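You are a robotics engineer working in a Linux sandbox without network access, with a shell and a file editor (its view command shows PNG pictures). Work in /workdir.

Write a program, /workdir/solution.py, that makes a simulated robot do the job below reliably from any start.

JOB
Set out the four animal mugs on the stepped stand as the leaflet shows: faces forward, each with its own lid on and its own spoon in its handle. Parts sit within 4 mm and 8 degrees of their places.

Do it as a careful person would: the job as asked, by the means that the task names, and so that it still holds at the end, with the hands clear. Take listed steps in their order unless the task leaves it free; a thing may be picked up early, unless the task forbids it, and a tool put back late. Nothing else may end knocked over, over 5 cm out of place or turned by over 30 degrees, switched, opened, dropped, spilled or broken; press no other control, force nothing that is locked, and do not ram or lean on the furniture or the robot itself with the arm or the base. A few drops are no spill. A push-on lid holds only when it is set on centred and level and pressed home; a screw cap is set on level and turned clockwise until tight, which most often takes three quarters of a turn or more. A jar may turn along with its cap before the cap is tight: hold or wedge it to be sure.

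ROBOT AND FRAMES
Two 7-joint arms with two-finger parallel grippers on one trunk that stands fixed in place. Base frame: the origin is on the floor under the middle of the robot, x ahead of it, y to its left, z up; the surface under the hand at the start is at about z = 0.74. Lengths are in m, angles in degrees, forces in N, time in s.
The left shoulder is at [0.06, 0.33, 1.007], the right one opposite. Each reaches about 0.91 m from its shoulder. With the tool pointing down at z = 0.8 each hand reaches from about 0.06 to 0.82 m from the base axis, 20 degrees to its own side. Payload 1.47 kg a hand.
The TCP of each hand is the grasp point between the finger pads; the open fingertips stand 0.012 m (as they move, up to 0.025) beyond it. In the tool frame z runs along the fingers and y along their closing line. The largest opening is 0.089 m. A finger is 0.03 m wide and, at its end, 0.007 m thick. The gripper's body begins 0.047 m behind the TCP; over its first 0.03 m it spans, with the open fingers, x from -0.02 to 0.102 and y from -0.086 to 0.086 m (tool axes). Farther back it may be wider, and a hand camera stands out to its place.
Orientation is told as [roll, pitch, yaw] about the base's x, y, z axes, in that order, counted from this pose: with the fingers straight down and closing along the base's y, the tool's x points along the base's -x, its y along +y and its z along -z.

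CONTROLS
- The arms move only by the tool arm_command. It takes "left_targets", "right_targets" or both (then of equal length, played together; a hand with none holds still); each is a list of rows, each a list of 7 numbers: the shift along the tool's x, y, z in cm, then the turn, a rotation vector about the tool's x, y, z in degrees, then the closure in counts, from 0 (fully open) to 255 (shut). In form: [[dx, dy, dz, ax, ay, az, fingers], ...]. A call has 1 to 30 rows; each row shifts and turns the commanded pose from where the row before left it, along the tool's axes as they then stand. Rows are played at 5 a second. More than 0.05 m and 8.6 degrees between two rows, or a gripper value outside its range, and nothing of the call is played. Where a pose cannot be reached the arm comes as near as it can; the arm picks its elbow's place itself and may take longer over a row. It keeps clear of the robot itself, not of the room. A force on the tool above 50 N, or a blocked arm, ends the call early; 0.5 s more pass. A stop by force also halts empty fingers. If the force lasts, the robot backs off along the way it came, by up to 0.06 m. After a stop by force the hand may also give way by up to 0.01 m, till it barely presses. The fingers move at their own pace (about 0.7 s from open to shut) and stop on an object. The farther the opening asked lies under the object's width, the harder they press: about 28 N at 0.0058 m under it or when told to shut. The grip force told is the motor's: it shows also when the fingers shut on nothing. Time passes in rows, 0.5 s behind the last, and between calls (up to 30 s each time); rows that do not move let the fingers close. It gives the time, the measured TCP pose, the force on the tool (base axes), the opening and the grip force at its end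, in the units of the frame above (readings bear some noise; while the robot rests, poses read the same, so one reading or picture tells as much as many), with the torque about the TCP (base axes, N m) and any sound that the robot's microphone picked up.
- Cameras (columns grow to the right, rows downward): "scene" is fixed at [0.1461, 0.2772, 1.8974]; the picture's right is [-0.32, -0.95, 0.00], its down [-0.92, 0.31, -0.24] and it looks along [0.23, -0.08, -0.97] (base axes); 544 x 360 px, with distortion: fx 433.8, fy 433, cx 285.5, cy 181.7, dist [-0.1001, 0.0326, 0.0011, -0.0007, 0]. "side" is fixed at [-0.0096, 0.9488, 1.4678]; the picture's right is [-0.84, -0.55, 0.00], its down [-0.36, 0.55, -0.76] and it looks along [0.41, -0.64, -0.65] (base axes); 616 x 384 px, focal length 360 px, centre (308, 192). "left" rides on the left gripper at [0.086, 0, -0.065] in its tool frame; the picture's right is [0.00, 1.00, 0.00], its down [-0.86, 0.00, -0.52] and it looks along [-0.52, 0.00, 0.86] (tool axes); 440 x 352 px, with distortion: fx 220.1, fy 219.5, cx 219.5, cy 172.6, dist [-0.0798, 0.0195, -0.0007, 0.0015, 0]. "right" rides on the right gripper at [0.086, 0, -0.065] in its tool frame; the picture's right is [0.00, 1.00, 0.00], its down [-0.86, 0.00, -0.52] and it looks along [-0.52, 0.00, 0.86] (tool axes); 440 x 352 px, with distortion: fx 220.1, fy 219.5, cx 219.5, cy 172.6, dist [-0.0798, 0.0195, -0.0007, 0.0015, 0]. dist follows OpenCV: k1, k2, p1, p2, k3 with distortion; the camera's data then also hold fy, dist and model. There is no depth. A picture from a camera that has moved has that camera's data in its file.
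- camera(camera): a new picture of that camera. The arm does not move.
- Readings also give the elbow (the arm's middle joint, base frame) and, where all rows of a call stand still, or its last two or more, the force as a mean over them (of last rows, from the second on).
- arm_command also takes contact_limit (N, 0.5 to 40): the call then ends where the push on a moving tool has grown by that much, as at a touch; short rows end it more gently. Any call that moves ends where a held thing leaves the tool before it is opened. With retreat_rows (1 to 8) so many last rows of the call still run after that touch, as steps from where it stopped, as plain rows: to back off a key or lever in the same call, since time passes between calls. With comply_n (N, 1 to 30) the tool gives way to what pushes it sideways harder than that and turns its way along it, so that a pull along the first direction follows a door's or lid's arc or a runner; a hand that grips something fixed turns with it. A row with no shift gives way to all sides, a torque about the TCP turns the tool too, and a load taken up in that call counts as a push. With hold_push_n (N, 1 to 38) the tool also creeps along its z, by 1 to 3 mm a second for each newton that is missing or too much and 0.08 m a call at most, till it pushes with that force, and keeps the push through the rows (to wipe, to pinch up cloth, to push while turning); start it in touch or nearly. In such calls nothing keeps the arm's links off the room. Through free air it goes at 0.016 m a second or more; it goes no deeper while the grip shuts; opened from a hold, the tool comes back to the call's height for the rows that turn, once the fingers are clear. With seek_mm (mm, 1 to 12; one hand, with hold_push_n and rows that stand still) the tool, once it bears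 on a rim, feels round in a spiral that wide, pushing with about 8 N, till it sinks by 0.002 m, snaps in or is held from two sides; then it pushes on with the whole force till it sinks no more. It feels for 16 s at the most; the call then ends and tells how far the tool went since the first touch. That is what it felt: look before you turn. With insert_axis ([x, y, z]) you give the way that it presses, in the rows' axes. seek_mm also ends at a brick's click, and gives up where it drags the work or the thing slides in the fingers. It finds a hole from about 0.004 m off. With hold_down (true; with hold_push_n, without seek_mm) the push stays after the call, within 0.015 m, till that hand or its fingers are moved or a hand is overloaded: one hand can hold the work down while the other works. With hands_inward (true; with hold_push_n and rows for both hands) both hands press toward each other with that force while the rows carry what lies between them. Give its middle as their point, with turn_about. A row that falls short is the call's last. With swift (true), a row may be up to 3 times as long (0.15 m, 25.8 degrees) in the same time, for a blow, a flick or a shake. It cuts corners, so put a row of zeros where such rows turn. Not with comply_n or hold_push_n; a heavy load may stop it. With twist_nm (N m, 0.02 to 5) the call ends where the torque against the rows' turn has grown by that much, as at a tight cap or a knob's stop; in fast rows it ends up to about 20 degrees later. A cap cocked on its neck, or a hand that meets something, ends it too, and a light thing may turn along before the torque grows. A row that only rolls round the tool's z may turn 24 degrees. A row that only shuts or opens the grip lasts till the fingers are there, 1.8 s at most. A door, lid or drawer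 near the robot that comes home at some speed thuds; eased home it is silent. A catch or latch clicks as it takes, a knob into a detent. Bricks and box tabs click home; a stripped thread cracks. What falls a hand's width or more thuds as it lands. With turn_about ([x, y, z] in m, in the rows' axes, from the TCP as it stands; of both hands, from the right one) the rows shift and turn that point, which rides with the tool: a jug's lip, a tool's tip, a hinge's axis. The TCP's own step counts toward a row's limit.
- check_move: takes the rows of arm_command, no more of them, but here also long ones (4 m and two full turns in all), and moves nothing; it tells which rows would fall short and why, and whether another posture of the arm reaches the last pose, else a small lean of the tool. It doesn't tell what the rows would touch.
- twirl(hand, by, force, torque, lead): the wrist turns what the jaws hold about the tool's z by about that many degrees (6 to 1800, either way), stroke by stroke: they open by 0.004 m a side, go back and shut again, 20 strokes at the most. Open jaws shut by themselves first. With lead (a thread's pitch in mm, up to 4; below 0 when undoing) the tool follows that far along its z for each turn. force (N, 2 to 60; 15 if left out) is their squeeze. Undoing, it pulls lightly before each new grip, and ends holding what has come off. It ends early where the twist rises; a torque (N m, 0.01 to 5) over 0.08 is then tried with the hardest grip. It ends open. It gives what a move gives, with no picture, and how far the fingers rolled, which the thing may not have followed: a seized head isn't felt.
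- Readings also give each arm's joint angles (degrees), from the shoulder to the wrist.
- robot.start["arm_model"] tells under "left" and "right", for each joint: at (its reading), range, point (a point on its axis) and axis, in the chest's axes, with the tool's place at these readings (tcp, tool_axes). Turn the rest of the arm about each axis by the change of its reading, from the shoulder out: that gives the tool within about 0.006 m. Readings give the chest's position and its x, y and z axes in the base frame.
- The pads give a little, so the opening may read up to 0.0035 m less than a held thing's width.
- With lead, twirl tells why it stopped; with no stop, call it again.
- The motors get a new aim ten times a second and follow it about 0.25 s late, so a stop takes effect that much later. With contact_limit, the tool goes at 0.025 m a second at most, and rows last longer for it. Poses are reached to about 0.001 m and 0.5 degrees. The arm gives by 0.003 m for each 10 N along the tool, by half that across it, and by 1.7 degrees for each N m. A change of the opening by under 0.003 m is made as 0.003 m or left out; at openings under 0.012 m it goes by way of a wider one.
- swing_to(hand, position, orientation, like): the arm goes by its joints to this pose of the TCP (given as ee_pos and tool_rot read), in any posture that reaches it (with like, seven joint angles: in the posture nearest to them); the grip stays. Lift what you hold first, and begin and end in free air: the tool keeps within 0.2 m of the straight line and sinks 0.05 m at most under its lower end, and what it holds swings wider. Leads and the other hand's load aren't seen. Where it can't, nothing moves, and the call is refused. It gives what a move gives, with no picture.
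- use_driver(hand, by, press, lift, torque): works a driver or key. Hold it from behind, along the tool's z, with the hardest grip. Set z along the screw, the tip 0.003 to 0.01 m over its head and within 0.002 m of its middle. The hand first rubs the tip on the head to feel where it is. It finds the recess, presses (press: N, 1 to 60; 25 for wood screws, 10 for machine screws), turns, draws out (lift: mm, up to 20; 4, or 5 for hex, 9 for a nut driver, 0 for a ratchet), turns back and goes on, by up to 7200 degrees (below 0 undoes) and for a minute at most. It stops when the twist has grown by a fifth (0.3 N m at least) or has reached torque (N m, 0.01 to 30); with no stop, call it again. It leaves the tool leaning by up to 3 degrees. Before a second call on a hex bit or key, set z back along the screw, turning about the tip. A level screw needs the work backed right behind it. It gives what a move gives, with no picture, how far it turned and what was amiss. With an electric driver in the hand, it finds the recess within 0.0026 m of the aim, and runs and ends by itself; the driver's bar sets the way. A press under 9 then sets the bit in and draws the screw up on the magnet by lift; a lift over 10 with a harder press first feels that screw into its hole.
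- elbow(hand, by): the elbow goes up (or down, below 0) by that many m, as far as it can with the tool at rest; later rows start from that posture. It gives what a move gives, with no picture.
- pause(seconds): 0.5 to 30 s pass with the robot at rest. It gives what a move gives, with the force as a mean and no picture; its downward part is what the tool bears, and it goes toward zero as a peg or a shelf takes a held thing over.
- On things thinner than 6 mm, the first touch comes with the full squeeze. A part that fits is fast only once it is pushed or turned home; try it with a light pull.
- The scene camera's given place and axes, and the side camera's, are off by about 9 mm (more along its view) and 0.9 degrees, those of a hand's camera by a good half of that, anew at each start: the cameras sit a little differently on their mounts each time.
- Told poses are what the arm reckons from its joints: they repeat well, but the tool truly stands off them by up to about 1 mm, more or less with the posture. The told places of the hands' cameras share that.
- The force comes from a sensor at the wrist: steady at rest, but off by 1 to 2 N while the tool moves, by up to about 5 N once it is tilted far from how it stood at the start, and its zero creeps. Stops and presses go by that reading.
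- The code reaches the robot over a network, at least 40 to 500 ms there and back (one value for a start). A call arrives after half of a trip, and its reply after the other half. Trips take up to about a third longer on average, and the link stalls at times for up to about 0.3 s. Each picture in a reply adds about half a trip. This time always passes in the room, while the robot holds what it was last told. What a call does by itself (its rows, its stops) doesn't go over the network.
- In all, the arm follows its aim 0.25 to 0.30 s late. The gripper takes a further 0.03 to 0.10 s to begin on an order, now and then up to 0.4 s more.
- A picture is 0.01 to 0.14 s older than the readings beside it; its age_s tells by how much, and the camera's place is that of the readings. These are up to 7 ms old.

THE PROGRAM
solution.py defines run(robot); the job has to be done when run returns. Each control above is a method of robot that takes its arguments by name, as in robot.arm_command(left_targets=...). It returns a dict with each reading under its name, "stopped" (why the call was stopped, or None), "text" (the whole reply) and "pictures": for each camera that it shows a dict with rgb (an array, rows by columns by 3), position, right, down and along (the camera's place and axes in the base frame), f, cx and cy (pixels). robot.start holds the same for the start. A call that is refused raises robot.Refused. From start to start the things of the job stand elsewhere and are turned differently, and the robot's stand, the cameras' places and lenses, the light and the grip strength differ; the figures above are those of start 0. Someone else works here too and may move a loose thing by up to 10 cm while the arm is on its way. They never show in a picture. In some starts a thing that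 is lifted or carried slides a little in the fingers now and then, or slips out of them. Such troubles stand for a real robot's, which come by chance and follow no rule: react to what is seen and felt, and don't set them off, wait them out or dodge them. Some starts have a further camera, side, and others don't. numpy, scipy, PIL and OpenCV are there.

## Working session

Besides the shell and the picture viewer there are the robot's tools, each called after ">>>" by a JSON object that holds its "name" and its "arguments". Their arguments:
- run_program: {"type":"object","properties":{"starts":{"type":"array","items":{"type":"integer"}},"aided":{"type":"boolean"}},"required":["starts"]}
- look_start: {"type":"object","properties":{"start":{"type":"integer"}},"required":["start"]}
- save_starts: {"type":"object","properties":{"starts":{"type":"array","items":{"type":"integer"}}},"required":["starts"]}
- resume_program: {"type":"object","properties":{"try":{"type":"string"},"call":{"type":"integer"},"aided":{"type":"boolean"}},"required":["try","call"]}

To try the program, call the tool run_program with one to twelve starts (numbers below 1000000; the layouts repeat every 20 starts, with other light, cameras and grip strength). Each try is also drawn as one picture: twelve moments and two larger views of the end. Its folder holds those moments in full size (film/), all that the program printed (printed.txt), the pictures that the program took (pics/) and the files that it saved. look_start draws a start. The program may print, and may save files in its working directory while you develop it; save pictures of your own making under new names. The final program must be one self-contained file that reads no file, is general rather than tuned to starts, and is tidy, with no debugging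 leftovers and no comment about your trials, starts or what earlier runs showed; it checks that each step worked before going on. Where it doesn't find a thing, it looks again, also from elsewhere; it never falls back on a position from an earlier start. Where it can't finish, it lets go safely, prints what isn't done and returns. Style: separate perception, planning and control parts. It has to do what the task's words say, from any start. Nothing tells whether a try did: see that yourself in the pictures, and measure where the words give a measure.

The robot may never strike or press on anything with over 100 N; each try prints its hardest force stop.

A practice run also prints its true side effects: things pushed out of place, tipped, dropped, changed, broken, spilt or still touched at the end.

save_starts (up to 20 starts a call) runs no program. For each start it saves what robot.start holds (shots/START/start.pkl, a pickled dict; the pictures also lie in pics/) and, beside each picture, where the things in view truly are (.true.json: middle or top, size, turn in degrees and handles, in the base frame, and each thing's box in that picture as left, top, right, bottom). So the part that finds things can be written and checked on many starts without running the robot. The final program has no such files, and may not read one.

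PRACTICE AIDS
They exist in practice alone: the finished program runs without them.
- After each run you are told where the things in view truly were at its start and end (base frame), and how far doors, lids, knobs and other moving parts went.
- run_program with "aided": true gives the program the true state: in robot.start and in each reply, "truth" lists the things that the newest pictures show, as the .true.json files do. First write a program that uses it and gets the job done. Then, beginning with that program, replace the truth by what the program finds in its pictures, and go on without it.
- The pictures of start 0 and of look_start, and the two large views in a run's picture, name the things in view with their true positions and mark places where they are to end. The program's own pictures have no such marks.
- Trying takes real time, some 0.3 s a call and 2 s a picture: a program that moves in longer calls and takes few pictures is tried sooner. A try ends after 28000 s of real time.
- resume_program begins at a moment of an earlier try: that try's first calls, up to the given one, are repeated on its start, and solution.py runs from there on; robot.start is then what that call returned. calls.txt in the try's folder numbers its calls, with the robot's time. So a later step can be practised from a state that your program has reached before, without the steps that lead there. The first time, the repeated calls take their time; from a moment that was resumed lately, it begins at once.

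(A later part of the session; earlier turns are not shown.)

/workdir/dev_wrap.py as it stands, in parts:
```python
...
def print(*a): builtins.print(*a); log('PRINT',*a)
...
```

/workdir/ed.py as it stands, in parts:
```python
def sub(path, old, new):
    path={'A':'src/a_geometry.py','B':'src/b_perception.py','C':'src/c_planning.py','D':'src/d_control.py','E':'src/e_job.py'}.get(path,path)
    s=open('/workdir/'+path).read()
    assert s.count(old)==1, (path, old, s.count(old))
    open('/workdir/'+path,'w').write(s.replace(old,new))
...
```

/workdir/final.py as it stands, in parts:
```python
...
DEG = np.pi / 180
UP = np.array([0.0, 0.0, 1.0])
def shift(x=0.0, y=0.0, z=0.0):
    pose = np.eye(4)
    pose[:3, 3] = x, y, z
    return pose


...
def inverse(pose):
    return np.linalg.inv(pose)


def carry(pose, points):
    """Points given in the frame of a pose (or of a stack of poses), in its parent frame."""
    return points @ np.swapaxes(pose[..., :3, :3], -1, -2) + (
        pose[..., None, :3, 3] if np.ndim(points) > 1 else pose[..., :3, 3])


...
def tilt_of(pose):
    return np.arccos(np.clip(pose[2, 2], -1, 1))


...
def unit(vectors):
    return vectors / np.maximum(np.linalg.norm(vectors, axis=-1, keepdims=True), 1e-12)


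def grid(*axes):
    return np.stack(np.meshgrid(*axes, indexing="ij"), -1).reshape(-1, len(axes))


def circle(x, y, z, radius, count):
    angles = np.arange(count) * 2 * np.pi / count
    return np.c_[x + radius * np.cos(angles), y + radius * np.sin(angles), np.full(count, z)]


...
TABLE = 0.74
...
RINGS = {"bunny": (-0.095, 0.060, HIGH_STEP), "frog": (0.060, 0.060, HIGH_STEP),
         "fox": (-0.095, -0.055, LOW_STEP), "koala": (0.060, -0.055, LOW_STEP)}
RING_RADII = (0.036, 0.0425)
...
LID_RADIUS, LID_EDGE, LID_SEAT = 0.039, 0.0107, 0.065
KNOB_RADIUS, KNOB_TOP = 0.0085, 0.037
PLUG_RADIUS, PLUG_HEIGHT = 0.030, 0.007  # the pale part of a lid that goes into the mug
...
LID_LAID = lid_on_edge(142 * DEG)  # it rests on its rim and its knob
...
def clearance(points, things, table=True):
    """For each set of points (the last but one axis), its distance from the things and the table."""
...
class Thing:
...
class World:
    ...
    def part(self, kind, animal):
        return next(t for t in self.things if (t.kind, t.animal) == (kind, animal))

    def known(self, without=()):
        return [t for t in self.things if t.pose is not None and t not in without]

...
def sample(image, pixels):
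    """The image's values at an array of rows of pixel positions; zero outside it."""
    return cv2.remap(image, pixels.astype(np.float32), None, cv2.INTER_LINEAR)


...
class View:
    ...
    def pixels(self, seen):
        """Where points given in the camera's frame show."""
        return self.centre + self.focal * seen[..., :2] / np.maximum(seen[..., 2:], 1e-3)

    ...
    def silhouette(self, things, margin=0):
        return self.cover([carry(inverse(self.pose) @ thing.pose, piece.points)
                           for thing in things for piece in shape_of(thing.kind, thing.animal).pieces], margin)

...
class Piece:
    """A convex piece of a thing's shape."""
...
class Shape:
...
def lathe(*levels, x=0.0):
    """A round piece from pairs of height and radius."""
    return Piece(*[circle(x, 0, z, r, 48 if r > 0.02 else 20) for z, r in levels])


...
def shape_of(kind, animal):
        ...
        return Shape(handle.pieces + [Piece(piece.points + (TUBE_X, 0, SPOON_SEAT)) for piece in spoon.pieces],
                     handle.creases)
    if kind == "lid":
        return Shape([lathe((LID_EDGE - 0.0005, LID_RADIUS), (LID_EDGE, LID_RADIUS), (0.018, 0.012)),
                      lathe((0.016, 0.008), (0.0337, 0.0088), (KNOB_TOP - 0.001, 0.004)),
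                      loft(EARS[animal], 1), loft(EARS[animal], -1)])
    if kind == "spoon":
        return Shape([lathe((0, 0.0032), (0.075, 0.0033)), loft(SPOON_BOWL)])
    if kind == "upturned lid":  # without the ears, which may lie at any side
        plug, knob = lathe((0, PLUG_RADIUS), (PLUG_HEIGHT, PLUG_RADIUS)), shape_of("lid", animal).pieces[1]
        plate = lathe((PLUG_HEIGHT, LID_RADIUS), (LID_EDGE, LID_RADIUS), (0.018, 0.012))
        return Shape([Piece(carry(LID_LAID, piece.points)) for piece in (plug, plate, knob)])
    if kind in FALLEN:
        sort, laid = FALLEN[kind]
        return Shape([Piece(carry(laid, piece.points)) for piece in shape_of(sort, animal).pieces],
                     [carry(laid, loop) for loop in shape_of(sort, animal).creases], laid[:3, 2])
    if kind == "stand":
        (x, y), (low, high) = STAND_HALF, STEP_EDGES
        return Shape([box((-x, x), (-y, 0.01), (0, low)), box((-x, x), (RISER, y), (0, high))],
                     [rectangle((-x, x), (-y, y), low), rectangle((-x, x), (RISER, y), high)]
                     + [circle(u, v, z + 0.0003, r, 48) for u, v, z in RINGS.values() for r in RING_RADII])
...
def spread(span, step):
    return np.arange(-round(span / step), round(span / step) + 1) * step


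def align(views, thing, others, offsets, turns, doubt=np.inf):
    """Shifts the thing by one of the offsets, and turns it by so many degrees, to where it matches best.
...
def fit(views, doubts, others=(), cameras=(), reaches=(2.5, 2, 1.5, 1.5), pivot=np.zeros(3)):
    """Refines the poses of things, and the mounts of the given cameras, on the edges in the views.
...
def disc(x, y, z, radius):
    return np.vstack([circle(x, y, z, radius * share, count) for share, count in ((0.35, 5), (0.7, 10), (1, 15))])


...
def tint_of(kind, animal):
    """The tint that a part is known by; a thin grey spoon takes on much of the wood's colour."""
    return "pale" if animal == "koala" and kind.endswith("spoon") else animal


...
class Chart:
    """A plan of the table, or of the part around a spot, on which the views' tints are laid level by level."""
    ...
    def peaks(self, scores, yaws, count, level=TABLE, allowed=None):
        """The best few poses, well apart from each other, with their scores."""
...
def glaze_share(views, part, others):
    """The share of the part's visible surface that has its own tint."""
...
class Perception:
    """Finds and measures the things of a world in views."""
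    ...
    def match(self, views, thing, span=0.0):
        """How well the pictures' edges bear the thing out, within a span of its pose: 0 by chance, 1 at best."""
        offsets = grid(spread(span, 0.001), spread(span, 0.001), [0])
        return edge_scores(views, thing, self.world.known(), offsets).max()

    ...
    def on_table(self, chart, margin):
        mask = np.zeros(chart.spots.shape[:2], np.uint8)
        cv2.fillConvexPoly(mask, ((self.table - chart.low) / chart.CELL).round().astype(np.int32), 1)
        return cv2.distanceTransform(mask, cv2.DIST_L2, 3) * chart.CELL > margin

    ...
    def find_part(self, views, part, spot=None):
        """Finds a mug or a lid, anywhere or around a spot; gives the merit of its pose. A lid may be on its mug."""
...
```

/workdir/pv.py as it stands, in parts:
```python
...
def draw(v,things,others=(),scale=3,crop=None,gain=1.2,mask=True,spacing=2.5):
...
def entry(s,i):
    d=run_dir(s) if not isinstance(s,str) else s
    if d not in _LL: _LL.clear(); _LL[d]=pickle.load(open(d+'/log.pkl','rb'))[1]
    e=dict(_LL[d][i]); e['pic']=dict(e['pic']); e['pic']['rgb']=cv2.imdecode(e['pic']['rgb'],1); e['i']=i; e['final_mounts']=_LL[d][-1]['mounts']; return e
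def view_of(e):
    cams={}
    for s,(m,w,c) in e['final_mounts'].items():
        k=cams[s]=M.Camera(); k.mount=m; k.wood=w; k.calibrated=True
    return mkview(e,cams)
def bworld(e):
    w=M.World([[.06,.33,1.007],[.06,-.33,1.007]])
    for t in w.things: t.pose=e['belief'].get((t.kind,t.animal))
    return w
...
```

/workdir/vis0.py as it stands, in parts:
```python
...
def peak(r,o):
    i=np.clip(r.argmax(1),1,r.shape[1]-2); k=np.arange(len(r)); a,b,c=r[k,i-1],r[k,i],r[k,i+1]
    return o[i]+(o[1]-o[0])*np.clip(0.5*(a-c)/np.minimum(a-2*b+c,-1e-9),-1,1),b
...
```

>>> {"name": "run_program", "arguments": {"starts": [400,401,402,403,405,406,407,413], "aided": true}}

```text
start 400: the program ran to its end; ended at 654 s after 376 calls; force stops 0; side effects: bunny mug lid was dropped, not set down; fox mug lid was dropped, not set down; koala mug lid was dropped, not set down; picture: runs/039_start400/film.png
truly, at the start (base frame, m): stepped mug stand middle [0.39, 0.209, 0.773], turned -89.0 degrees; bunny mug middle [0.286, 0.487, 0.776], turned -118.0 degrees; bunny lid middle [0.303, -0.253, 0.762], turned 124.0 degrees; pink china spoon middle [0.489, -0.064, 0.803], turned -90.0 degrees; frog mug middle [0.587, 0.589, 0.776], turned 134.0 degrees; frog lid middle [0.262, -0.033, 0.758], turned -83.0 degrees; green china spoon middle [0.489, -0.168, 0.803], turned -90.0 degrees; fox mug middle [0.445, 0.481, 0.776], turned -123.0 degrees; fox lid middle [0.387, -0.134, 0.758], turned -82.0 degrees; orange china spoon middle [0.489, -0.116, 0.803], turned -90.0 degrees; koala mug middle [0.333, 0.696, 0.776], turned -18.0 degrees; koala lid middle [0.655, -0.025, 0.758], turned -176.0 degrees; grey china spoon middle [0.489, -0.012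, 0.803], turned -90.0 degrees; spoon block middle [0.49, -0.09, 0.758], turned -90.0 degrees; mug display leaflet middle [0.734, 0.259, 0.873], turned -84.0 degrees
truly, at the end (base frame, m): stepped mug stand middle [0.39, 0.209, 0.773], turned -89.0 degrees; bunny mug middle [0.449, 0.288, 0.838], turned -89.0 degrees; bunny lid middle [0.611, 0.164, 0.762], turned 156.0 degrees; pink china spoon middle [0.489, -0.064, 0.803], turned -90.0 degrees; frog mug middle [0.452, 0.131, 0.838], turned -89.0 degrees; frog lid middle [0.452, 0.149, 0.885], turned -91.0 degrees; green china spoon middle [0.489, -0.168, 0.803], turned -90.0 degrees; fox mug middle [0.333, 0.286, 0.8], turned -90.0 degrees; fox lid middle [0.354, 0.216, 0.803], turned 25.0 degrees; orange china spoon middle [0.489, -0.116, 0.803], turned -90.0 degrees; koala mug middle [0.336, 0.131, 0.8], turned -89.0 degrees; koala lid middle [0.658, 0.088, 0.778], turned -127.0 degrees; grey china spoon middle [0.489, -0.012, 0.803], turned -90.0 degrees; red glass pane middle [0.355, -0.645, 0.794], turned -90.0 degrees; red glass pane middle [0.355, -0.725, 0.794], turned -90.0 degrees; red glass pane middle [0.355, -0.805, 0.794], turned -90.0 degrees
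Not in place: the bunny lid (not found)
Not in place: the koala lid (not found)
Not in place: the fox lid (not found)
Not in place: the frog spoon (not set out)
Not in place: the bunny spoon (not set out)
Not in place: the koala spoon (not set out)
Not in place: the fox spoon (not set out)

start 401: the program ran to its end; ended at 728 s after 457 calls; force stops 0; side effects: none; picture: runs/039_start401/film.png
truly, at the start (base frame, m): stepped mug stand middle [0.403, 0.19, 0.773], turned 4.0 degrees; bunny mug middle [0.291, 0.486, 0.776], turned -119.0 degrees; bunny lid middle [0.393, -0.208, 0.762], turned 0.0 degrees; pink china spoon middle [0.488, -0.04, 0.803], turned -93.0 degrees; frog mug middle [0.511, 0.625, 0.776], turned -161.0 degrees; frog lid middle [0.267, -0.025, 0.758], turned -90.0 degrees; green china spoon middle [0.483, -0.144, 0.803], turned -93.0 degrees; fox mug middle [0.547, 0.44, 0.776], turned 109.0 degrees; fox lid middle [0.579, -0.038, 0.758], turned -3.0 degrees; orange china spoon middle [0.485, -0.092, 0.803], turned -93.0 degrees; koala mug middle [0.315, 0.669, 0.776], turned -174.0 degrees; koala lid middle [0.386, -0.018, 0.758], turned -90.0 degrees; grey china spoon middle [0.491, 0.012, 0.803], turned -93.0 degrees; spoon block middle [0.488, -0.066, 0.758], turned -93.0 degrees; mug display leaflet middle [0.737, 0.11, 0.873], turned -90.0 degrees
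truly, at the end (base frame, m): stepped mug stand middle [0.403, 0.19, 0.773], turned 4.0 degrees; bunny mug middle [0.32, 0.245, 0.838], turned 5.0 degrees; bunny lid middle [0.302, 0.244, 0.889], turned 2.0 degrees; pink china spoon middle [0.488, -0.04, 0.803], turned -93.0 degrees; frog mug middle [0.476, 0.256, 0.838], turned 4.0 degrees; frog lid middle [0.423, 0.036, 0.758], turned 7.0 degrees; green china spoon middle [0.483, -0.144, 0.803], turned -93.0 degrees; fox mug middle [0.33, 0.129, 0.8], turned 4.0 degrees; fox lid middle [0.313, 0.128, 0.847], turned 3.0 degrees; orange china spoon middle [0.485, -0.092, 0.803], turned -93.0 degrees; koala mug middle [0.484, 0.141, 0.8], turned 4.0 degrees; koala lid middle [0.468, 0.141, 0.847], turned -177.0 degrees; grey china spoon middle [0.491, 0.012, 0.803], turned -93.0 degrees; red glass pane middle [0.355, -0.645, 0.794], turned -90.0 degrees; red glass pane middle [0.355, -0.725, 0.794], turned -90.0 degrees; pane rack middle [0.405, -0.725, 0.751], turned -90.0 degrees
Not in place: the frog lid (not found)
Not in place: the frog spoon (not set out)
Not in place: the bunny spoon (not set out)
Not in place: the koala spoon (not set out)
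Not in place: the fox spoon (not set out)

start 402: the program ran to its end; ended at 637 s after 394 calls; force stops 0; side effects: none; picture: runs/039_start402/film.png
truly, at the start (base frame, m): stepped mug stand middle [0.377, 0.2, 0.773], turned -92.0 degrees; bunny mug middle [0.307, 0.455, 0.776], turned -7.0 degrees; bunny lid middle [0.403, -0.236, 0.762], turned -95.0 degrees; pink china spoon middle [0.546, -0.092, 0.803], turned -82.0 degrees; frog mug middle [0.455, 0.688, 0.776], turned -66.0 degrees; frog lid middle [0.28, -0.033, 0.758], turned -92.0 degrees; green china spoon middle [0.56, -0.195, 0.803], turned -82.0 degrees; fox mug middle [0.452, 0.469, 0.776], turned -110.0 degrees; fox lid middle [0.39, -0.125, 0.758], turned -117.0 degrees; orange china spoon middle [0.553, -0.144, 0.803], turned -82.0 degrees; koala mug middle [0.301, 0.628, 0.776], turned 108.0 degrees; koala lid middle [0.581, 0.08, 0.758], turned -161.0 degrees; grey china spoon middle [0.539, -0.041, 0.803], turned -82.0 degrees; mug display leaflet middle [0.765, 0.182, 0.873], turned -90.0 degrees; spoon block middle [0.551, -0.118, 0.758], turned -82.0 degrees
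truly, at the end (base frame, m): stepped mug stand middle [0.377, 0.2, 0.773], turned -92.0 degrees; bunny mug middle [0.439, 0.275, 0.838], turned -92.0 degrees; bunny lid middle [0.54, 0.271, 0.762], turned -178.0 degrees; pink china spoon middle [0.546, -0.092, 0.803], turned -82.0 degrees; frog mug middle [0.438, 0.123, 0.838], turned -91.0 degrees; frog lid middle [0.358, 0.076, 0.803], turned -92.0 degrees; green china spoon middle [0.56, -0.195, 0.803], turned -82.0 degrees; fox mug middle [0.324, 0.278, 0.8], turned -92.0 degrees; fox lid middle [0.396, 0.194, 0.839], turned -111.0 degrees; orange china spoon middle [0.553, -0.144, 0.803], turned -82.0 degrees; koala mug middle [0.32, 0.124, 0.8], turned -92.0 degrees; koala lid middle [0.444, 0.139, 0.89], turned 169.0 degrees; grey china spoon middle [0.539, -0.041, 0.803], turned -82.0 degrees; red glass pane middle [0.355, -0.645, 0.794], turned -90.0 degrees; red glass pane middle [0.355, -0.725, 0.794], turned -90.0 degrees; teal glass pane middle [0.455, -0.645, 0.794], turned -90.0 degrees
Not in place: the frog lid (not found)
Not in place: the bunny lid (not found)
Not in place: the koala lid (not found)
Not in place: the fox lid (not found)
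Not in place: the frog spoon (not set out)
Not in place: the bunny spoon (not set out)
Not in place: the koala spoon (not set out)
Not in place: the fox spoon (not set out)

start 403: the program ran to its end; ended at 584 s after 386 calls; force stops 0; side effects: none; picture: runs/039_start403/film.png
truly, at the start (base frame, m): stepped mug stand middle [0.385, 0.16, 0.773], turned -90.0 degrees; bunny mug middle [0.273, 0.385, 0.776], turned -94.0 degrees; bunny lid middle [0.573, 0.027, 0.762], turned -43.0 degrees; pink china spoon middle [0.452, -0.098, 0.803], turned -101.0 degrees; frog mug middle [0.445, 0.543, 0.776], turned -53.0 degrees; frog lid middle [0.323, -0.112, 0.758], turned -35.0 degrees; green china spoon middle [0.432, -0.2, 0.803], turned -101.0 degrees; fox mug middle [0.583, 0.392, 0.776], turned 39.0 degrees; fox lid middle [0.563, -0.089, 0.758], turned -5.0 degrees; orange china spoon middle [0.442, -0.149, 0.803], turned -101.0 degrees; koala mug middle [0.296, 0.539, 0.776], turned 64.0 degrees; koala lid middle [0.298, -0.253, 0.758], turned -117.0 degrees; grey china spoon middle [0.461, -0.047, 0.803], turned -101.0 degrees; spoon block middle [0.448, -0.124, 0.758], turned -101.0 degrees; mug display leaflet middle [0.754, 0.071, 0.873], turned -92.0 degrees
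truly, at the end (base frame, m): stepped mug stand middle [0.385, 0.16, 0.773], turned -90.0 degrees; bunny mug middle [0.447, 0.238, 0.838], turned -90.0 degrees; bunny lid middle [0.446, 0.255, 0.889], turned -90.0 degrees; pink china spoon middle [0.452, -0.098, 0.803], turned -101.0 degrees; frog mug middle [0.445, 0.081, 0.838], turned -88.0 degrees; frog lid middle [0.235, -0.078, 0.758], turned -47.0 degrees; green china spoon middle [0.432, -0.2, 0.803], turned -101.0 degrees; fox mug middle [0.326, 0.238, 0.8], turned -96.0 degrees; fox lid middle [0.356, 0.168, 0.804], turned 160.0 degrees; orange china spoon middle [0.442, -0.149, 0.803], turned -101.0 degrees; koala mug middle [0.329, 0.081, 0.8], turned -89.0 degrees; koala lid middle [0.331, 0.094, 0.852], turned -91.0 degrees; grey china spoon middle [0.461, -0.047, 0.803], turned -101.0 degrees; red glass pane middle [0.355, -0.695, 0.794], turned -90.0 degrees; red glass pane middle [0.355, -0.775, 0.794], turned -90.0 degrees; red glass pane middle [0.355, -0.855, 0.794], turned -90.0 degrees
Not in place: the frog lid (not found)
Not in place: the koala lid (not found)
Not in place: the fox lid (not found)
Not in place: the frog spoon (not set out)
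Not in place: the bunny spoon (not set out)
Not in place: the koala spoon (not set out)
Not in place: the fox spoon (not set out)

start 405: the program ran to its end; ended at 705 s after 430 calls; force stops 0; side effects: none; picture: runs/039_start405/film.png
truly, at the start (base frame, m): stepped mug stand middle [0.526, 0.309, 0.773], turned -174.0 degrees; bunny mug middle [0.454, 0.548, 0.776], turned -26.0 degrees; bunny lid middle [0.562, -0.203, 0.762], turned -110.0 degrees; pink china spoon middle [0.543, 0.067, 0.803], turned -90.0 degrees; frog mug middle [0.523, 0.761, 0.776], turned 151.0 degrees; frog lid middle [0.447, 0.069, 0.758], turned -158.0 degrees; green china spoon middle [0.544, -0.037, 0.803], turned -90.0 degrees; fox mug middle [0.623, 0.543, 0.776], turned -55.0 degrees; fox lid middle [0.394, -0.068, 0.758], turned -20.0 degrees; orange china spoon middle [0.544, 0.015, 0.803], turned -90.0 degrees; koala mug middle [0.376, 0.715, 0.776], turned -116.0 degrees; koala lid middle [0.697, 0.049, 0.758], turned 91.0 degrees; grey china spoon middle [0.543, 0.119, 0.803], turned -90.0 degrees; spoon block middle [0.545, 0.041, 0.758], turned -90.0 degrees
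truly, at the end (base frame, m): stepped mug stand middle [0.526, 0.309, 0.773], turned -174.0 degrees; bunny mug middle [0.611, 0.258, 0.838], turned -174.0 degrees; bunny lid middle [0.649, 0.104, 0.762], turned -168.0 degrees; pink china spoon middle [0.545, 0.066, 0.803], turned -91.0 degrees; frog mug middle [0.456, 0.24, 0.838], turned -173.0 degrees; frog lid middle [0.455, 0.213, 0.892], turned -169.0 degrees; green china spoon middle [0.546, -0.039, 0.803], turned -90.0 degrees; fox mug middle [0.597, 0.373, 0.8], turned -175.0 degrees; fox lid middle [0.55, 0.159, 0.777], turned 159.0 degrees; orange china spoon middle [0.543, 0.014, 0.803], turned -89.0 degrees; koala mug middle [0.444, 0.355, 0.8], turned -173.0 degrees; koala lid middle [0.525, 0.364, 0.804], turned 99.0 degrees; grey china spoon middle [0.544, 0.115, 0.803], turned -87.0 degrees; red glass pane middle [0.455, -0.625, 0.794], turned -90.0 degrees; red glass pane middle [0.455, -0.705, 0.794], turned -90.0 degrees; red glass pane middle [0.455, -0.545, 0.794], turned -90.0 degrees
Not in place: the frog lid (not found)
Not in place: the bunny lid (not set out)
Not in place: the koala lid (not found)
Not in place: the fox lid (not found)
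Not in place: the frog spoon (not set out)
Not in place: the bunny spoon (not set out)
Not in place: the koala spoon (not set out)
Not in place: the fox spoon (not set out)

start 406: the program ran to its end; ended at 704 s after 483 calls; force stops 0; side effects: none; picture: runs/039_start406/film.png
truly, at the start (base frame, m): stepped mug stand middle [0.562, 0.244, 0.773], turned -11.0 degrees; bunny mug middle [0.381, 0.515, 0.776], turned -110.0 degrees; bunny lid middle [0.497, -0.113, 0.762], turned -130.0 degrees; pink china spoon middle [0.649, -0.028, 0.803], turned -99.0 degrees; frog mug middle [0.656, 0.609, 0.776], turned -148.0 degrees; frog lid middle [0.371, 0.031, 0.758], turned -89.0 degrees; green china spoon middle [0.633, -0.131, 0.803], turned -99.0 degrees; fox mug middle [0.53, 0.547, 0.776], turned -85.0 degrees; fox lid middle [0.376, -0.085, 0.758], turned -69.0 degrees; orange china spoon middle [0.641, -0.079, 0.803], turned -99.0 degrees; koala mug middle [0.445, 0.712, 0.776], turned -36.0 degrees; koala lid middle [0.541, 0.024, 0.758], turned -98.0 degrees; grey china spoon middle [0.658, 0.023, 0.803], turned -99.0 degrees; spoon block middle [0.647, -0.054, 0.758], turned -99.0 degrees
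truly, at the end (base frame, m): stepped mug stand middle [0.562, 0.244, 0.773], turned -11.0 degrees; bunny mug middle [0.498, 0.318, 0.838], turned -11.0 degrees; bunny lid middle [0.54, 0.211, 0.783], turned 103.0 degrees; pink china spoon middle [0.649, -0.028, 0.803], turned -99.0 degrees; frog mug middle [0.65, 0.289, 0.838], turned -12.0 degrees; frog lid middle [0.618, 0.184, 0.854], turned 58.0 degrees; green china spoon middle [0.633, -0.131, 0.803], turned -99.0 degrees; fox mug middle [0.475, 0.201, 0.8], turned -17.0 degrees; fox lid middle [0.448, 0.04, 0.758], turned -47.0 degrees; orange china spoon middle [0.641, -0.079, 0.803], turned -99.0 degrees; koala mug middle [0.627, 0.176, 0.8], turned -10.0 degrees; koala lid middle [0.343, -0.01, 0.758], turned 26.0 degrees; grey china spoon middle [0.658, 0.023, 0.803], turned -99.0 degrees; red glass pane middle [0.455, -0.595, 0.794], turned -90.0 degrees
Not in place: the frog lid (not found)
Not in place: the bunny lid (not found)
Not in place: the koala lid (not found)
Not in place: the fox lid (not found)
Not in place: the frog spoon (not set out)
Not in place: the bunny spoon (not set out)
Not in place: the koala spoon (not set out)
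Not in place: the fox spoon (not set out)

start 407: the program ran to its end; ended at 603 s after 366 calls; force stops 0; side effects: none; picture: runs/039_start407/film.png
truly, at the start (base frame, m): stepped mug stand middle [0.435, 0.26, 0.773], turned -90.0 degrees; bunny mug middle [0.379, 0.482, 0.776], turned -179.0 degrees; bunny lid middle [0.437, -0.074, 0.762], turned -92.0 degrees; pink china spoon middle [0.55, -0.018, 0.803], turned -77.0 degrees; frog mug middle [0.556, 0.62, 0.776], turned 83.0 degrees; frog lid middle [0.328, 0.014, 0.758], turned -4.0 degrees; green china spoon middle [0.574, -0.12, 0.803], turned -77.0 degrees; fox mug middle [0.552, 0.485, 0.776], turned -23.0 degrees; fox lid middle [0.331, -0.107, 0.758], turned 164.0 degrees; orange china spoon middle [0.562, -0.069, 0.803], turned -77.0 degrees; koala mug middle [0.392, 0.649, 0.776], turned 159.0 degrees; koala lid middle [0.443, 0.028, 0.758], turned -79.0 degrees; grey china spoon middle [0.538, 0.032, 0.803], turned -77.0 degrees; spoon block middle [0.557, -0.043, 0.758], turned -77.0 degrees; mug display leaflet middle [0.778, 0.199, 0.873], turned -92.0 degrees
truly, at the end (base frame, m): stepped mug stand middle [0.435, 0.26, 0.773], turned -90.0 degrees; bunny mug middle [0.496, 0.338, 0.838], turned -90.0 degrees; bunny lid middle [0.495, 0.356, 0.889], turned -90.0 degrees; pink china spoon middle [0.55, -0.018, 0.803], turned -77.0 degrees; frog mug middle [0.495, 0.182, 0.838], turned -90.0 degrees; frog lid middle [0.486, 0.177, 0.892], turned -83.0 degrees; green china spoon middle [0.574, -0.12, 0.803], turned -77.0 degrees; fox mug middle [0.38, 0.338, 0.8], turned -91.0 degrees; fox lid middle [0.404, 0.271, 0.804], turned -95.0 degrees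; orange china spoon middle [0.562, -0.069, 0.803], turned -77.0 degrees; koala mug middle [0.38, 0.182, 0.8], turned -90.0 degrees; koala lid middle [0.386, 0.188, 0.854], turned -92.0 degrees; grey china spoon middle [0.538, 0.032, 0.803], turned -77.0 degrees; red glass pane middle [0.405, -0.675, 0.794], turned -90.0 degrees; red glass pane middle [0.405, -0.595, 0.794], turned -90.0 degrees; red glass pane middle [0.405, -0.755, 0.794], turned -90.0 degrees
Not in place: the frog lid (not found)
Not in place: the koala lid (not found)
Not in place: the fox lid (not found)
Not in place: the frog spoon (not set out)
Not in place: the bunny spoon (not set out)
Not in place: the koala spoon (not set out)
Not in place: the fox spoon (not set out)

start 413: the program ran to its end; ended at 649 s after 411 calls; force stops 0; side effects: none; picture: runs/039_start413/film.png
truly, at the start (base frame, m): stepped mug stand middle [0.461, 0.162, 0.773], turned 5.0 degrees; bunny mug middle [0.382, 0.485, 0.776], turned -103.0 degrees; bunny lid middle [0.432, -0.278, 0.762], turned -4.0 degrees; pink china spoon middle [0.57, -0.121, 0.803], turned -97.0 degrees; frog mug middle [0.533, 0.581, 0.776], turned 126.0 degrees; frog lid middle [0.317, -0.037, 0.758], turned -89.0 degrees; green china spoon middle [0.557, -0.224, 0.803], turned -97.0 degrees; fox mug middle [0.532, 0.421, 0.776], turned 88.0 degrees; fox lid middle [0.38, -0.165, 0.758], turned -86.0 degrees; orange china spoon middle [0.564, -0.173, 0.803], turned -97.0 degrees; koala mug middle [0.385, 0.662, 0.776], turned 132.0 degrees; koala lid middle [0.449, -0.058, 0.758], turned 108.0 degrees; grey china spoon middle [0.576, -0.069, 0.803], turned -97.0 degrees; spoon block middle [0.568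, -0.147, 0.758], turned -97.0 degrees; mug display leaflet middle [0.783, 0.127, 0.873], turned -102.0 degrees
truly, at the end (base frame, m): stepped mug stand middle [0.461, 0.162, 0.773], turned 5.0 degrees; bunny mug middle [0.377, 0.215, 0.838], turned 3.0 degrees; bunny lid middle [0.387, 0.142, 0.815], turned -12.0 degrees; pink china spoon middle [0.57, -0.121, 0.803], turned -97.0 degrees; frog mug middle [0.534, 0.228, 0.838], turned 4.0 degrees; frog lid middle [0.453, 0.132, 0.782], turned 151.0 degrees; green china spoon middle [0.557, -0.224, 0.803], turned -97.0 degrees; fox mug middle [0.388, 0.095, 0.8], turned 1.0 degrees; fox lid middle [0.432, -0.069, 0.758], turned -54.0 degrees; orange china spoon middle [0.564, -0.173, 0.803], turned -97.0 degrees; koala mug middle [0.544, 0.113, 0.8], turned 5.0 degrees; koala lid middle [0.524, -0.015, 0.758], turned -7.0 degrees; grey china spoon middle [0.576, -0.069, 0.803], turned -97.0 degrees; red glass pane middle [0.405, -0.695, 0.794], turned -90.0 degrees; red glass pane middle [0.405, -0.775, 0.794], turned -90.0 degrees; red glass pane middle [0.405, -0.855, 0.794], turned -90.0 degrees
Not in place: the frog lid (not found)
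Not in place: the bunny lid (not found)
Not in place: the koala lid (not set out)
Not in place: the fox lid (not found)
Not in place: the frog spoon (not set out)
Not in place: the bunny spoon (not set out)
Not in place: the koala spoon (not set out)
Not in place: the fox spoon (not set out)
```

```bash
cd /workdir; cat > cases.py <<'E'
from pv import *
import re
def cases(prefixes):
    out=[]
    for d in sorted(sum([glob.glob('runs/'+p+'*') for p in prefixes],[])):
        for l in open(d+'/dev.txt'):
            m=re.match(r'CASE (\w+) (\w+) (\d+) (\d+) (\d+) (\[.*\]) (\S+)',l)
            if m: out.append(dict(d=d,animal=m[1],kind=m[2],p=[int(m[i]) for i in (3,4,5)],centre=np.array(eval(m[6])),tilt=float(m[7])))
    return out
def load(c):
    es=[entry(c['d'],i) for i in range(c['p'][0],c['p'][2])]; vs=[view_of(e) for e in es]; n=c['p'][1]-c['p'][0]
    w=bworld(es[-1]); P=M.Perception(w); P.table=np.array([[.2,-.4],[.2,.85],[.95,.85],[.95,-.4]],np.float32)
    return w,P,vs[:n],vs[n:]
E
cat > t_x.py <<'E'
from cases import *
ims=[]
for i,c in enumerate(cases(['039'])):
    w,P,far,near=load(c); v=near[0]
    im=draw(v,[],scale=2,crop=(c['centre'],62),mask=False); cv2.putText(im,f"{i} {c['animal']} z{c['centre'][2]:.3f} t{c['tilt']:.0f}",(3,14),0,.5,(0,255,255),1); ims.append(im)
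while len(ims)%7: ims.append(np.zeros_like(ims[0]))
cv2.imwrite('v/x.png',np.vstack([np.hstack(ims[i:i+7]) for i in range(0,len(ims),7)]))
E
export OMP_NUM_THREADS=1 OPENBLAS_NUM_THREADS=1; python t_x.py
```

```text
(no output)
```

View /workdir/v/x.png

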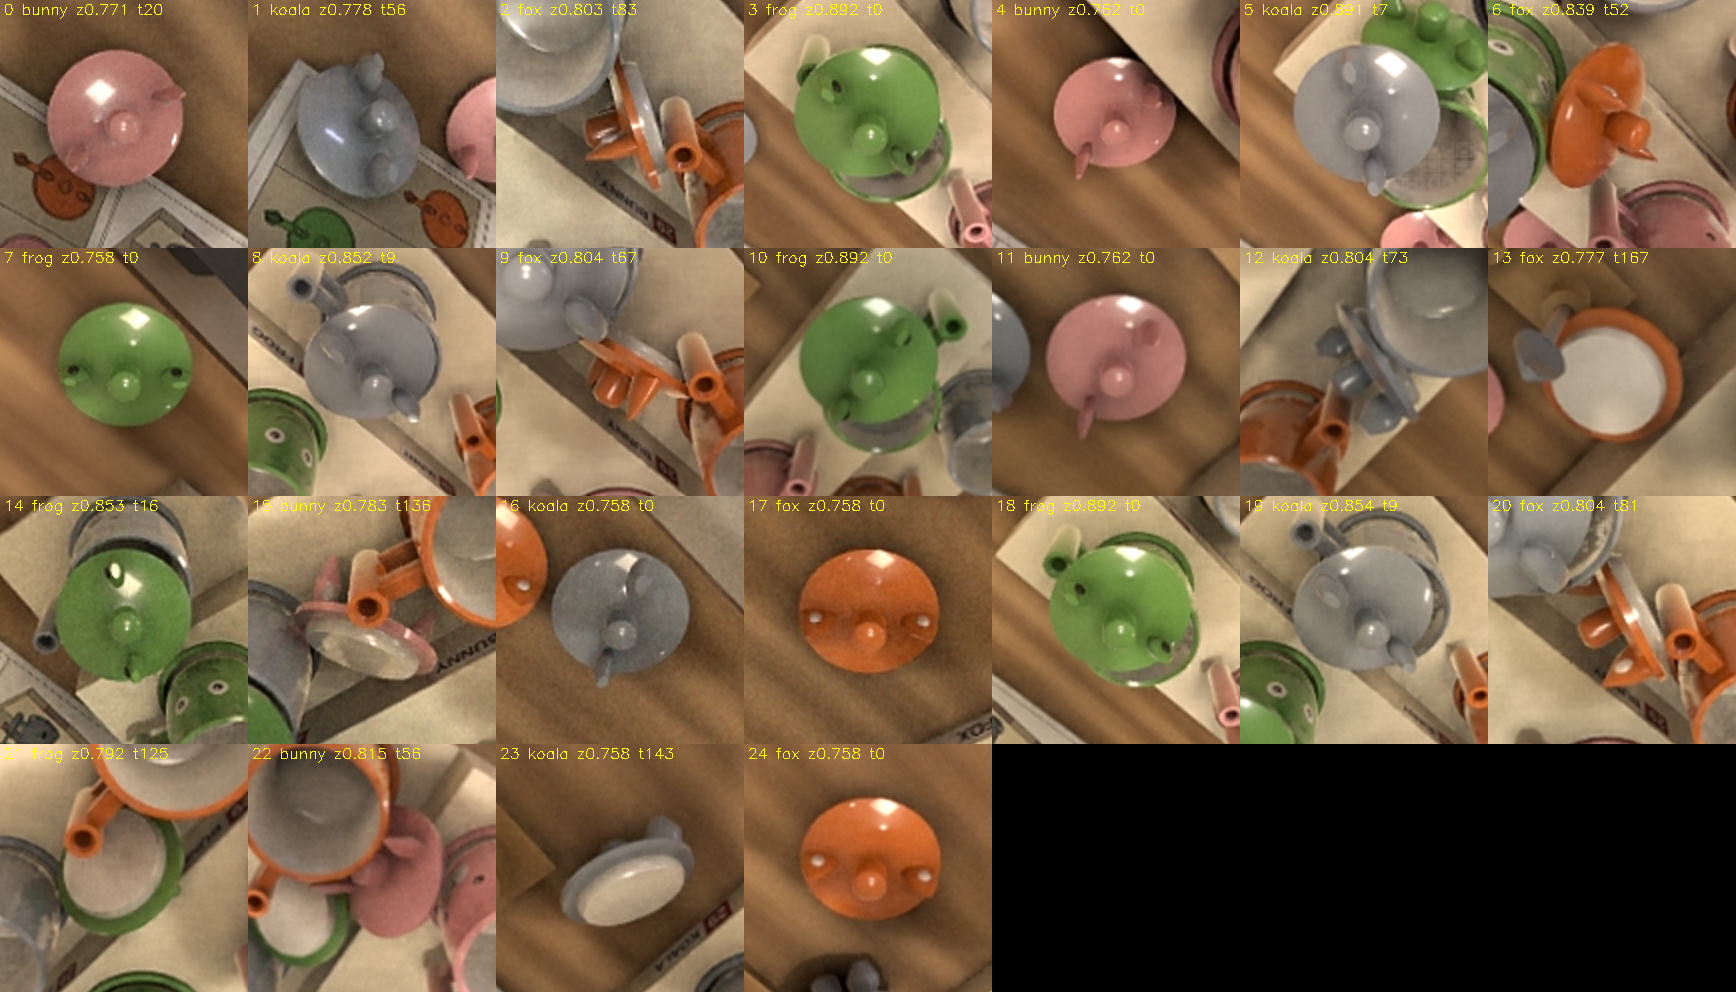

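```bash
cd /workdir; cat ed.py; cat > loose.py <<'E'

# --- Finding a part that has come to rest at any angle ------------------------

# Half of each part's cross-section, from its foot to its top: radius, height and whether the next stretch is glazed.
PROFILES = {"lid": [(0, 0, False), (PLUG_RADIUS, 0, False), (PLUG_RADIUS, PLUG_HEIGHT, True),
                    (LID_RADIUS, PLUG_HEIGHT, True), (LID_RADIUS, LID_EDGE, True), (KNOB_RADIUS, 0.018, True),
                    (KNOB_RADIUS, KNOB_TOP, True), (0, KNOB_TOP, True)]}


def patches_of(kind):
    """A part's round body as small patches: their middles, their outward areas in cm^2, and which are glazed."""
    middles, areas, glazed = [], [], []
    for (r0, z0, own), (r1, z1, _) in zip(PROFILES[kind], PROFILES[kind][1:]):
        rings = 1 + int(np.hypot(r1 - r0, z1 - z0) / 0.011)
        for share in (np.arange(rings) + 0.5) / rings:
            radius = r0 + share * (r1 - r0)
            around = circle(0, 0, 0, 1, 4 + int(radius / 0.002))
            middles.append(around * radius + (z0 + share * (z1 - z0)) * UP)
            areas.append((around * (z1 - z0) - (r1 - r0) * UP) * 2e4 * np.pi * radius / rings / len(around))
            glazed += [own] * len(around)
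    return np.vstack(middles), np.vstack(areas), np.array(glazed)


def lookalikes(part, things):
    """The things that may show a part's tint."""
    return [t for t in things if t.animal == part.animal or t.kind == "leaflet"
            or (part.animal == "koala" and t.sort == "mug")]


def evidence(view, part, others):
    """Maps of how much each pixel speaks for or against the part's glaze, and its pale side, being there."""
    tint = view.tints[tint_of(part.kind, part.animal)]
    bare = ~view.silhouette([t for t in others if t.animal], 1)  # elsewhere the part may be hidden
    glaze = tint * ~view.silhouette(lookalikes(part, others), 1) - 0.8 * (1 - tint) * bare
    return np.dstack([glaze, (1.1 * view.tints["pale"] - 0.8) * bare]).astype(np.float32) * view.legible[..., None]


def likely_poses(views, part, others, middle, count=2400):
    """Poses around a middle in which a part's round body covers its tint best, found by trial and selection."""
    points, areas, glazed = patches_of(part.sort)
    centre, maps, random = points.mean(0), [evidence(view, part, others) for view in views], np.random.default_rng(0)
    spots, turns = middle + random.normal(0, 0.014, (count, 3)), Rotation.from_quat(random.normal(size=(count, 4)))
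    for play in 0.7 ** np.arange(8):
        poses = np.tile(np.eye(4), (count, 1, 1))
        poses[:, :3, :3], poses[:, :3, 3] = turns.as_matrix(), spots - turns.apply(centre)
        scores = np.zeros(count)
        for view, image in zip(views, maps):
            facing = np.maximum(turns.inv().apply(unit(view.pose[:3, 3] - spots)) @ areas.T, 0)
            seen = sample(cv2.GaussianBlur(image, (0, 0), 1 + 4 * play),
                          view.pixels(carry((inverse(view.pose) @ poses).astype(np.float32), points.astype(np.float32))))
            scores += (facing * np.where(glazed, seen[..., 0], seen[..., 1])).sum(1)
        best = np.argsort(-scores)[:count // 12]
        parents = np.tile(best, 12)
        spots = spots[parents] + random.normal(0, 0.006 * play, (count, 3))
        turns = turns[parents] * Rotation.from_rotvec(random.normal(0, 0.25 * play, (count, 3)))
    return scores[best[0]] / len(views), poses[best[0]]


def blobs(views, part, others, spot, allowed):
    chart, found = Chart(views, spot, masked=lookalikes(part, others)), []
    template = [(tint_of(part.kind, part.animal), 1, disc(0, 0, 0, 0.03))]
    for level in TABLE + np.arange(0.012, 0.17, 0.012):
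        found += chart.peaks(chart.scores(template, [0], level), [0], 3, level, allowed(chart))
    middles = []
    for s, pose in sorted(found, key=lambda peak: -peak[0]):
        if all(np.linalg.norm(pose[:3, 3] - other) > 0.05 for _, other in middles):
            middles.append((s, pose[:3, 3]))
    return middles[:3]
E
cat > t_x.py <<'E'
from cases import *
exe('loose.py')
for i,c in enumerate(cases(['039'])):
    w,P,far,near=load(c); part=w.part('lid',c['animal']); t0=time.time()
    P.find_part(far,part,c['centre'][:2]); s=''
    if part.pose is not None: s=f"find_part d{np.round(1000*(part.pose[:3,3]+[0,0,.018]-c['centre']))}"
    part.pose=None
    bl=M.blobs(far,part,w.known(),c['centre'][:2]+.03,lambda ch:P.on_table(ch,.01))
    sc,T=M.likely_poses(far,part,w.known(),bl[0][1])
    print(i,c['animal'],[(round(float(a),2),int(1000*np.linalg.norm(b-c['centre']))) for a,b in bl],f"sc{sc:.0f} d{np.round(1000*(M.carry(T,np.array([0,0,.018]))-c['centre']))} tilt{M.tilt_of(T)/M.DEG:.0f}/{c['tilt']:.0f}",s)
print(time.time()-t0)
E
export OMP_NUM_THREADS=1 OPENBLAS_NUM_THREADS=1; python t_x.py
```

```text
def sub(path, old, new):
    path={'A':'src/a_geometry.py','B':'src/b_perception.py','C':'src/c_planning.py','D':'src/d_control.py','E':'src/e_job.py'}.get(path,path)
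    s=open('/workdir/'+path).read()
    assert s.count(old)==1, (path, old, s.count(old))
    open('/workdir/'+path,'w').write(s.replace(old,new))
def between(path,a,b):
    path={'A':'src/a_geometry.py','B':'src/b_perception.py','C':'src/c_planning.py','D':'src/d_control.py','E':'src/e_job.py'}.get(path,path)
    s=open('/workdir/'+path).read(); i=s.index(a); return s[i:s.index(b,i+1)] if b else s[i:]
0 bunny [(0.83, 20), (0.71, 46), (0.52, 100)] sc19 d[-3.  0. -2.] tilt29/20 find_part d[  7.  -1. -13.]
1 koala [(0.53, 229), (0.51, 189), (0.47, 249)] sc4 d[ 220. -153.   33.] tilt102/56 
2 fox [(0.27, 22), (0.23, 52), (0.16, 37)] sc2 d[-11.  -1.   2.] tilt94/83 
3 frog [(0.72, 7), (0.48, 51), (0.46, 142)] sc16 d[-1. -4.  1.] tilt3/0 
4 bunny [(0.97, 11), (0.49, 40), (0.41, 57)] sc33 d[ 2. -1. -6.] tilt4/0 find_part d[-0. -1. -4.]
5 koala [(0.91, 9), (0.71, 69), (0.55, 174)] sc19 d[ 1. -2. -8.] tilt4/7 
6 fox [(0.85, 18), (0.62, 69), (0.54, 33)] sc28 d[ 3. -5. -8.] tilt49/52 
7 frog [(0.95, 8), (0.68, 51), (0.33, 101)] sc18 d[5. 2. 1.] tilt15/0 find_part d[ 0. -0.  0.]
8 koala [(0.71, 134), (0.7, 157), (0.69, 138)] sc42 d[-170.   -2.   32.] tilt45/9 find_part d[ 1.  2. -5.]
9 fox [(0.45, 21), (0.31, 32), (0.17, 79)] sc9 d[-5. -3. -1.] tilt73/67 
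10 frog [(0.74, 12), (0.49, 64), (0.41, 133)] sc18 d[ 2. -5.  0.] tilt4/0 
11 bunny [(0.98, 3), (0.51, 54), (0.34, 212)] sc38 d[-1.  1. -5.] tilt11/0 find_part d[ 0. -1. -4.]
12 koala [(0.73, 250), (0.62, 59), (0.57, 132)] sc3 d[ 34. 211. 130.] tilt100/73 
13 fox [(0.17, 231), (0.1, 32), (0.1, 299)] sc2 d[ 71. 219.  -3.] tilt22/167 
14 frog [(0.97, 8), (0.69, 54), (0.54, 50)] sc39 d[ 1.  0. -3.] tilt6/16 
15 bunny [(0.49, 124), (0.28, 19), (0.22, 45)] sc5 d[-61. 110.  -2.] tilt177/136 
16 koala [(1.0, 126), (1.0, 123), (0.99, 257)] sc16 d[-144.  -30.   34.] tilt98/0 find_part d[-0.  0.  0.]
17 fox [(0.86, 8), (0.51, 49), (0.22, 113)] sc27 d[ 1. -1.  1.] tilt3/0 find_part d[ 0. -1. -0.]
18 frog [(0.65, 4), (0.47, 129), (0.43, 57)] sc14 d[-3. -1.  2.] tilt2/0 
19 koala [(0.83, 167), (0.75, 188), (0.74, 178)] sc38 d[-181.  -27.   15.] tilt44/9 find_part d[-4.  7. -7.]
20 fox [(0.31, 7), (0.28, 55), (0.21, 108)] sc2 d[-6.  3.  2.] tilt91/81 
21 frog [(0.46, 116), (0.34, 10), (0.26, 51)] sc4 d[ 68.  83. -11.] tilt172/125 
22 bunny [(0.77, 20), (0.62, 71), (0.4, 42)] sc19 d[-2. 15. -5.] tilt4/56 
23 koala [(0.75, 18), (0.66, 251), (0.54, 307)] sc24 d[ 1. 10. 11.] tilt35/143 
24 fox [(0.87, 8), (0.47, 49), (0.19, 96)] sc25 d[ 1.  0. -0.] tilt3/0 find_part d[-0.  1.  0.]
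1.1506507396697998
```

```bash
cd /workdir; python - <<'E'
from ed import *
sub('B','''    if kind == "upturned lid":  # without the ears, which may lie at any side
        plug, knob = lathe((0, PLUG_RADIUS), (PLUG_HEIGHT, PLUG_RADIUS)), shape_of("lid", animal).pieces[1]
        plate = lathe((PLUG_HEIGHT, LID_RADIUS), (LID_EDGE, LID_RADIUS), (0.018, 0.012))
        return Shape([Piece(carry(LID_LAID, piece.points)) for piece in (plug, plate, knob)])
''','''    if kind == "earless lid":  # with the underside too
        return Shape([lathe((0, PLUG_RADIUS), (PLUG_HEIGHT, PLUG_RADIUS)), shape_of("lid", animal).pieces[1],
                      lathe((PLUG_HEIGHT, LID_RADIUS), (LID_EDGE, LID_RADIUS), (0.018, 0.012))])
    if kind in ("askew lid", "edge-up lid"):
        return Shape(shape_of("earless lid", animal).pieces + shape_of("lid", animal).pieces[2:])
    if kind == "upturned lid":  # its ears may lie at any side
        return Shape([Piece(carry(LID_LAID, piece.points)) for piece in shape_of("earless lid", animal).pieces])
    if kind == "ring":
        return Shape([lathe((0, RING_RADII[1]), (0.004, RING_RADII[1]))])
''')
s=open('loose.py').read()
s=s.replace('''    return [t for t in things if t.animal == part.animal or t.kind == "leaflet"
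            or (part.animal == "koala" and t.sort == "mug")]''','''    rings = [Thing("ring", None, t.pose @ shift(*RINGS[part.animal])) for t in things if t.kind == "stand"]
    return rings + [t for t in things if t.animal == part.animal or t.kind == "leaflet"
                    or (part.animal == "koala" and t.sort == "mug")]''')
s=s.replace('''        best = np.argsort(-scores)''','''        scores -= len(views) * 2000 * np.abs(clearance(carry(poses, rim), others)).clip(0.004)
        best = np.argsort(-scores)''').replace("    spots, turns = middle","    rim = np.vstack([circle(0, 0, 0.009, LID_RADIUS, 12), circle(0, 0, 0, 0.028, 6), KNOB_TOP * UP])\n    spots, turns = middle").replace("middles[:3]","middles[:5]")
s+='''
FREE = np.array([0.01, 0.01, 0.01, 20 * DEG, 20 * DEG, 10 * DEG])
def settle(P, views, animal, pose):
    others = P.world.known()
    lid = Thing("earless lid", animal, pose)
    align(views, lid, others, grid(*[spread(0.006, 0.002)] * 3), [0])
    fit(views, {lid: FREE}, others, reaches=(6, 5, 4, 3, 2, 1.5))
    m0=P.match(views, lid)
    lid.kind = "askew lid"
    align(views, lid, others, np.zeros((1, 3)), range(0, 180, 6))
    fit(views, {lid: FREE}, others)
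    return m0,P.match(views, lid), lid
'''
open('loose.py','w').write(s)
E
cat > t_x.py <<'E'
from cases import *
exe('loose.py')
ims=[]
for i,c in enumerate(cases(['039'])):
    w,P,far,near=load(c); part=w.part('lid',c['animal']); t0=time.time()
    bl=M.blobs(far,part,w.known(),c['centre'][:2]+.03,lambda ch:P.on_table(ch,.01))
    k=int(np.argmin([np.linalg.norm(b-c['centre']) for a,b in bl]))
    sc,T=M.likely_poses(near,part,w.known(),bl[k][1]); t1=M.tilt_of(T)/M.DEG
    m0,m,lid=M.settle(P,near,c['animal'],T); T=lid.pose
    print(i,c['animal'],k,int(1000*np.linalg.norm(bl[k][1]-c['centre'])),f"sc{sc:.0f} m{m0:.2f} {m:.2f} g{M.glaze_share(near,lid,w.known()):.2f} d{np.round(1000*(M.carry(T,np.array([0,0,.022 if c['animal']=='bunny' else .018]))-c['centre']))} tilt{t1:.0f}>{M.tilt_of(T)/M.DEG:.0f}/{c['tilt']:.0f}")
    im=draw(near[0],[lid],w.known(),scale=2,crop=(c['centre'],55),mask=False); cv2.putText(im,f"{i}",(3,14),0,.5,(0,255,255),1); ims.append(im)
print(time.time()-t0)
while len(ims)%7: ims.append(np.zeros_like(ims[0]))
cv2.imwrite('v/x.png',np.vstack([np.hstack(ims[i:i+7]) for i in range(0,len(ims),7)]))
E
export OMP_NUM_THREADS=1 OPENBLAS_NUM_THREADS=1; python t_x.py
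```

```text
0 bunny 0 20 sc22 m0.64 0.58 g0.95 d[ 1. -1.  0.] tilt20>21/20
1 koala 1 189 sc-5 m0.11 0.10 g0.55 d[169. -76.  57.] tilt76>75/56
2 fox 0 22 sc-7 m0.53 0.55 g0.38 d[ 1. -1.  0.] tilt92>83/83
3 frog 0 7 sc7 m0.50 0.45 g0.95 d[-0. -1.  0.] tilt5>0/0
4 bunny 0 11 sc33 m0.71 0.65 g0.95 d[-0. -1.  0.] tilt2>0/0
5 koala 0 9 sc15 m0.56 0.51 g0.94 d[-0. -1.  0.] tilt20>7/7
6 fox 0 18 sc13 m0.50 0.53 g0.73 d[-1. -1.  0.] tilt51>53/52
7 frog 0 8 sc32 m0.64 0.57 g0.94 d[0. 0. 1.] tilt1>0/0
8 koala 3 124 sc8 m0.05 0.03 g0.90 d[-161.  -14.  -57.] tilt74>82/9
9 fox 0 21 sc-1 m0.55 0.53 g0.53 d[ 1. -0. -0.] tilt77>67/67
10 frog 0 12 sc10 m0.50 0.45 g0.94 d[ 0. -1.  0.] tilt6>0/0
11 bunny 0 3 sc34 m0.69 0.64 g0.96 d[ 0. -1.  1.] tilt3>0/0
12 koala 2 4 sc1 m0.08 0.08 g0.67 d[-9. -3. -1.] tilt57>60/73
13 fox 1 30 sc4 m0.78 0.79 g0.23 d[-0. -1. -1.] tilt168>167/167
14 frog 0 8 sc34 m0.52 0.47 g0.93 d[0. 0. 0.] tilt3>16/16
15 bunny 0 19 sc2 m0.66 0.64 g0.26 d[-0. -1.  0.] tilt140>136/136
16 koala 1 123 sc-12 m0.05 0.05 g0.42 d[-103.   20.   26.] tilt97>94/0
17 fox 0 8 sc21 m0.65 0.64 g0.79 d[ 1. -0.  1.] tilt3>0/0
18 frog 0 4 sc5 m0.47 0.43 g0.95 d[-1.  1.  1.] tilt12>0/0
19 koala 0 167 sc-64 m-0.00 0.04 g0.11 d[-79. -31.  13.] tilt32>39/9
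20 fox 0 7 sc-5 m0.53 0.52 g0.43 d[-1.  0. -0.] tilt90>81/81
21 frog 0 10 sc0 m0.61 0.59 g0.34 d[ 0.  0. -0.] tilt128>125/125
22 bunny 0 30 sc11 m0.47 0.52 g0.85 d[ 0.  0. -0.] tilt47>55/56
23 koala 0 18 sc11 m0.76 0.75 g0.66 d[ 0.  1. -0.] tilt141>142/143
24 fox 0 8 sc17 m0.64 0.63 g0.73 d[1. 1. 0.] tilt3>1/0
1.8834035396575928
```

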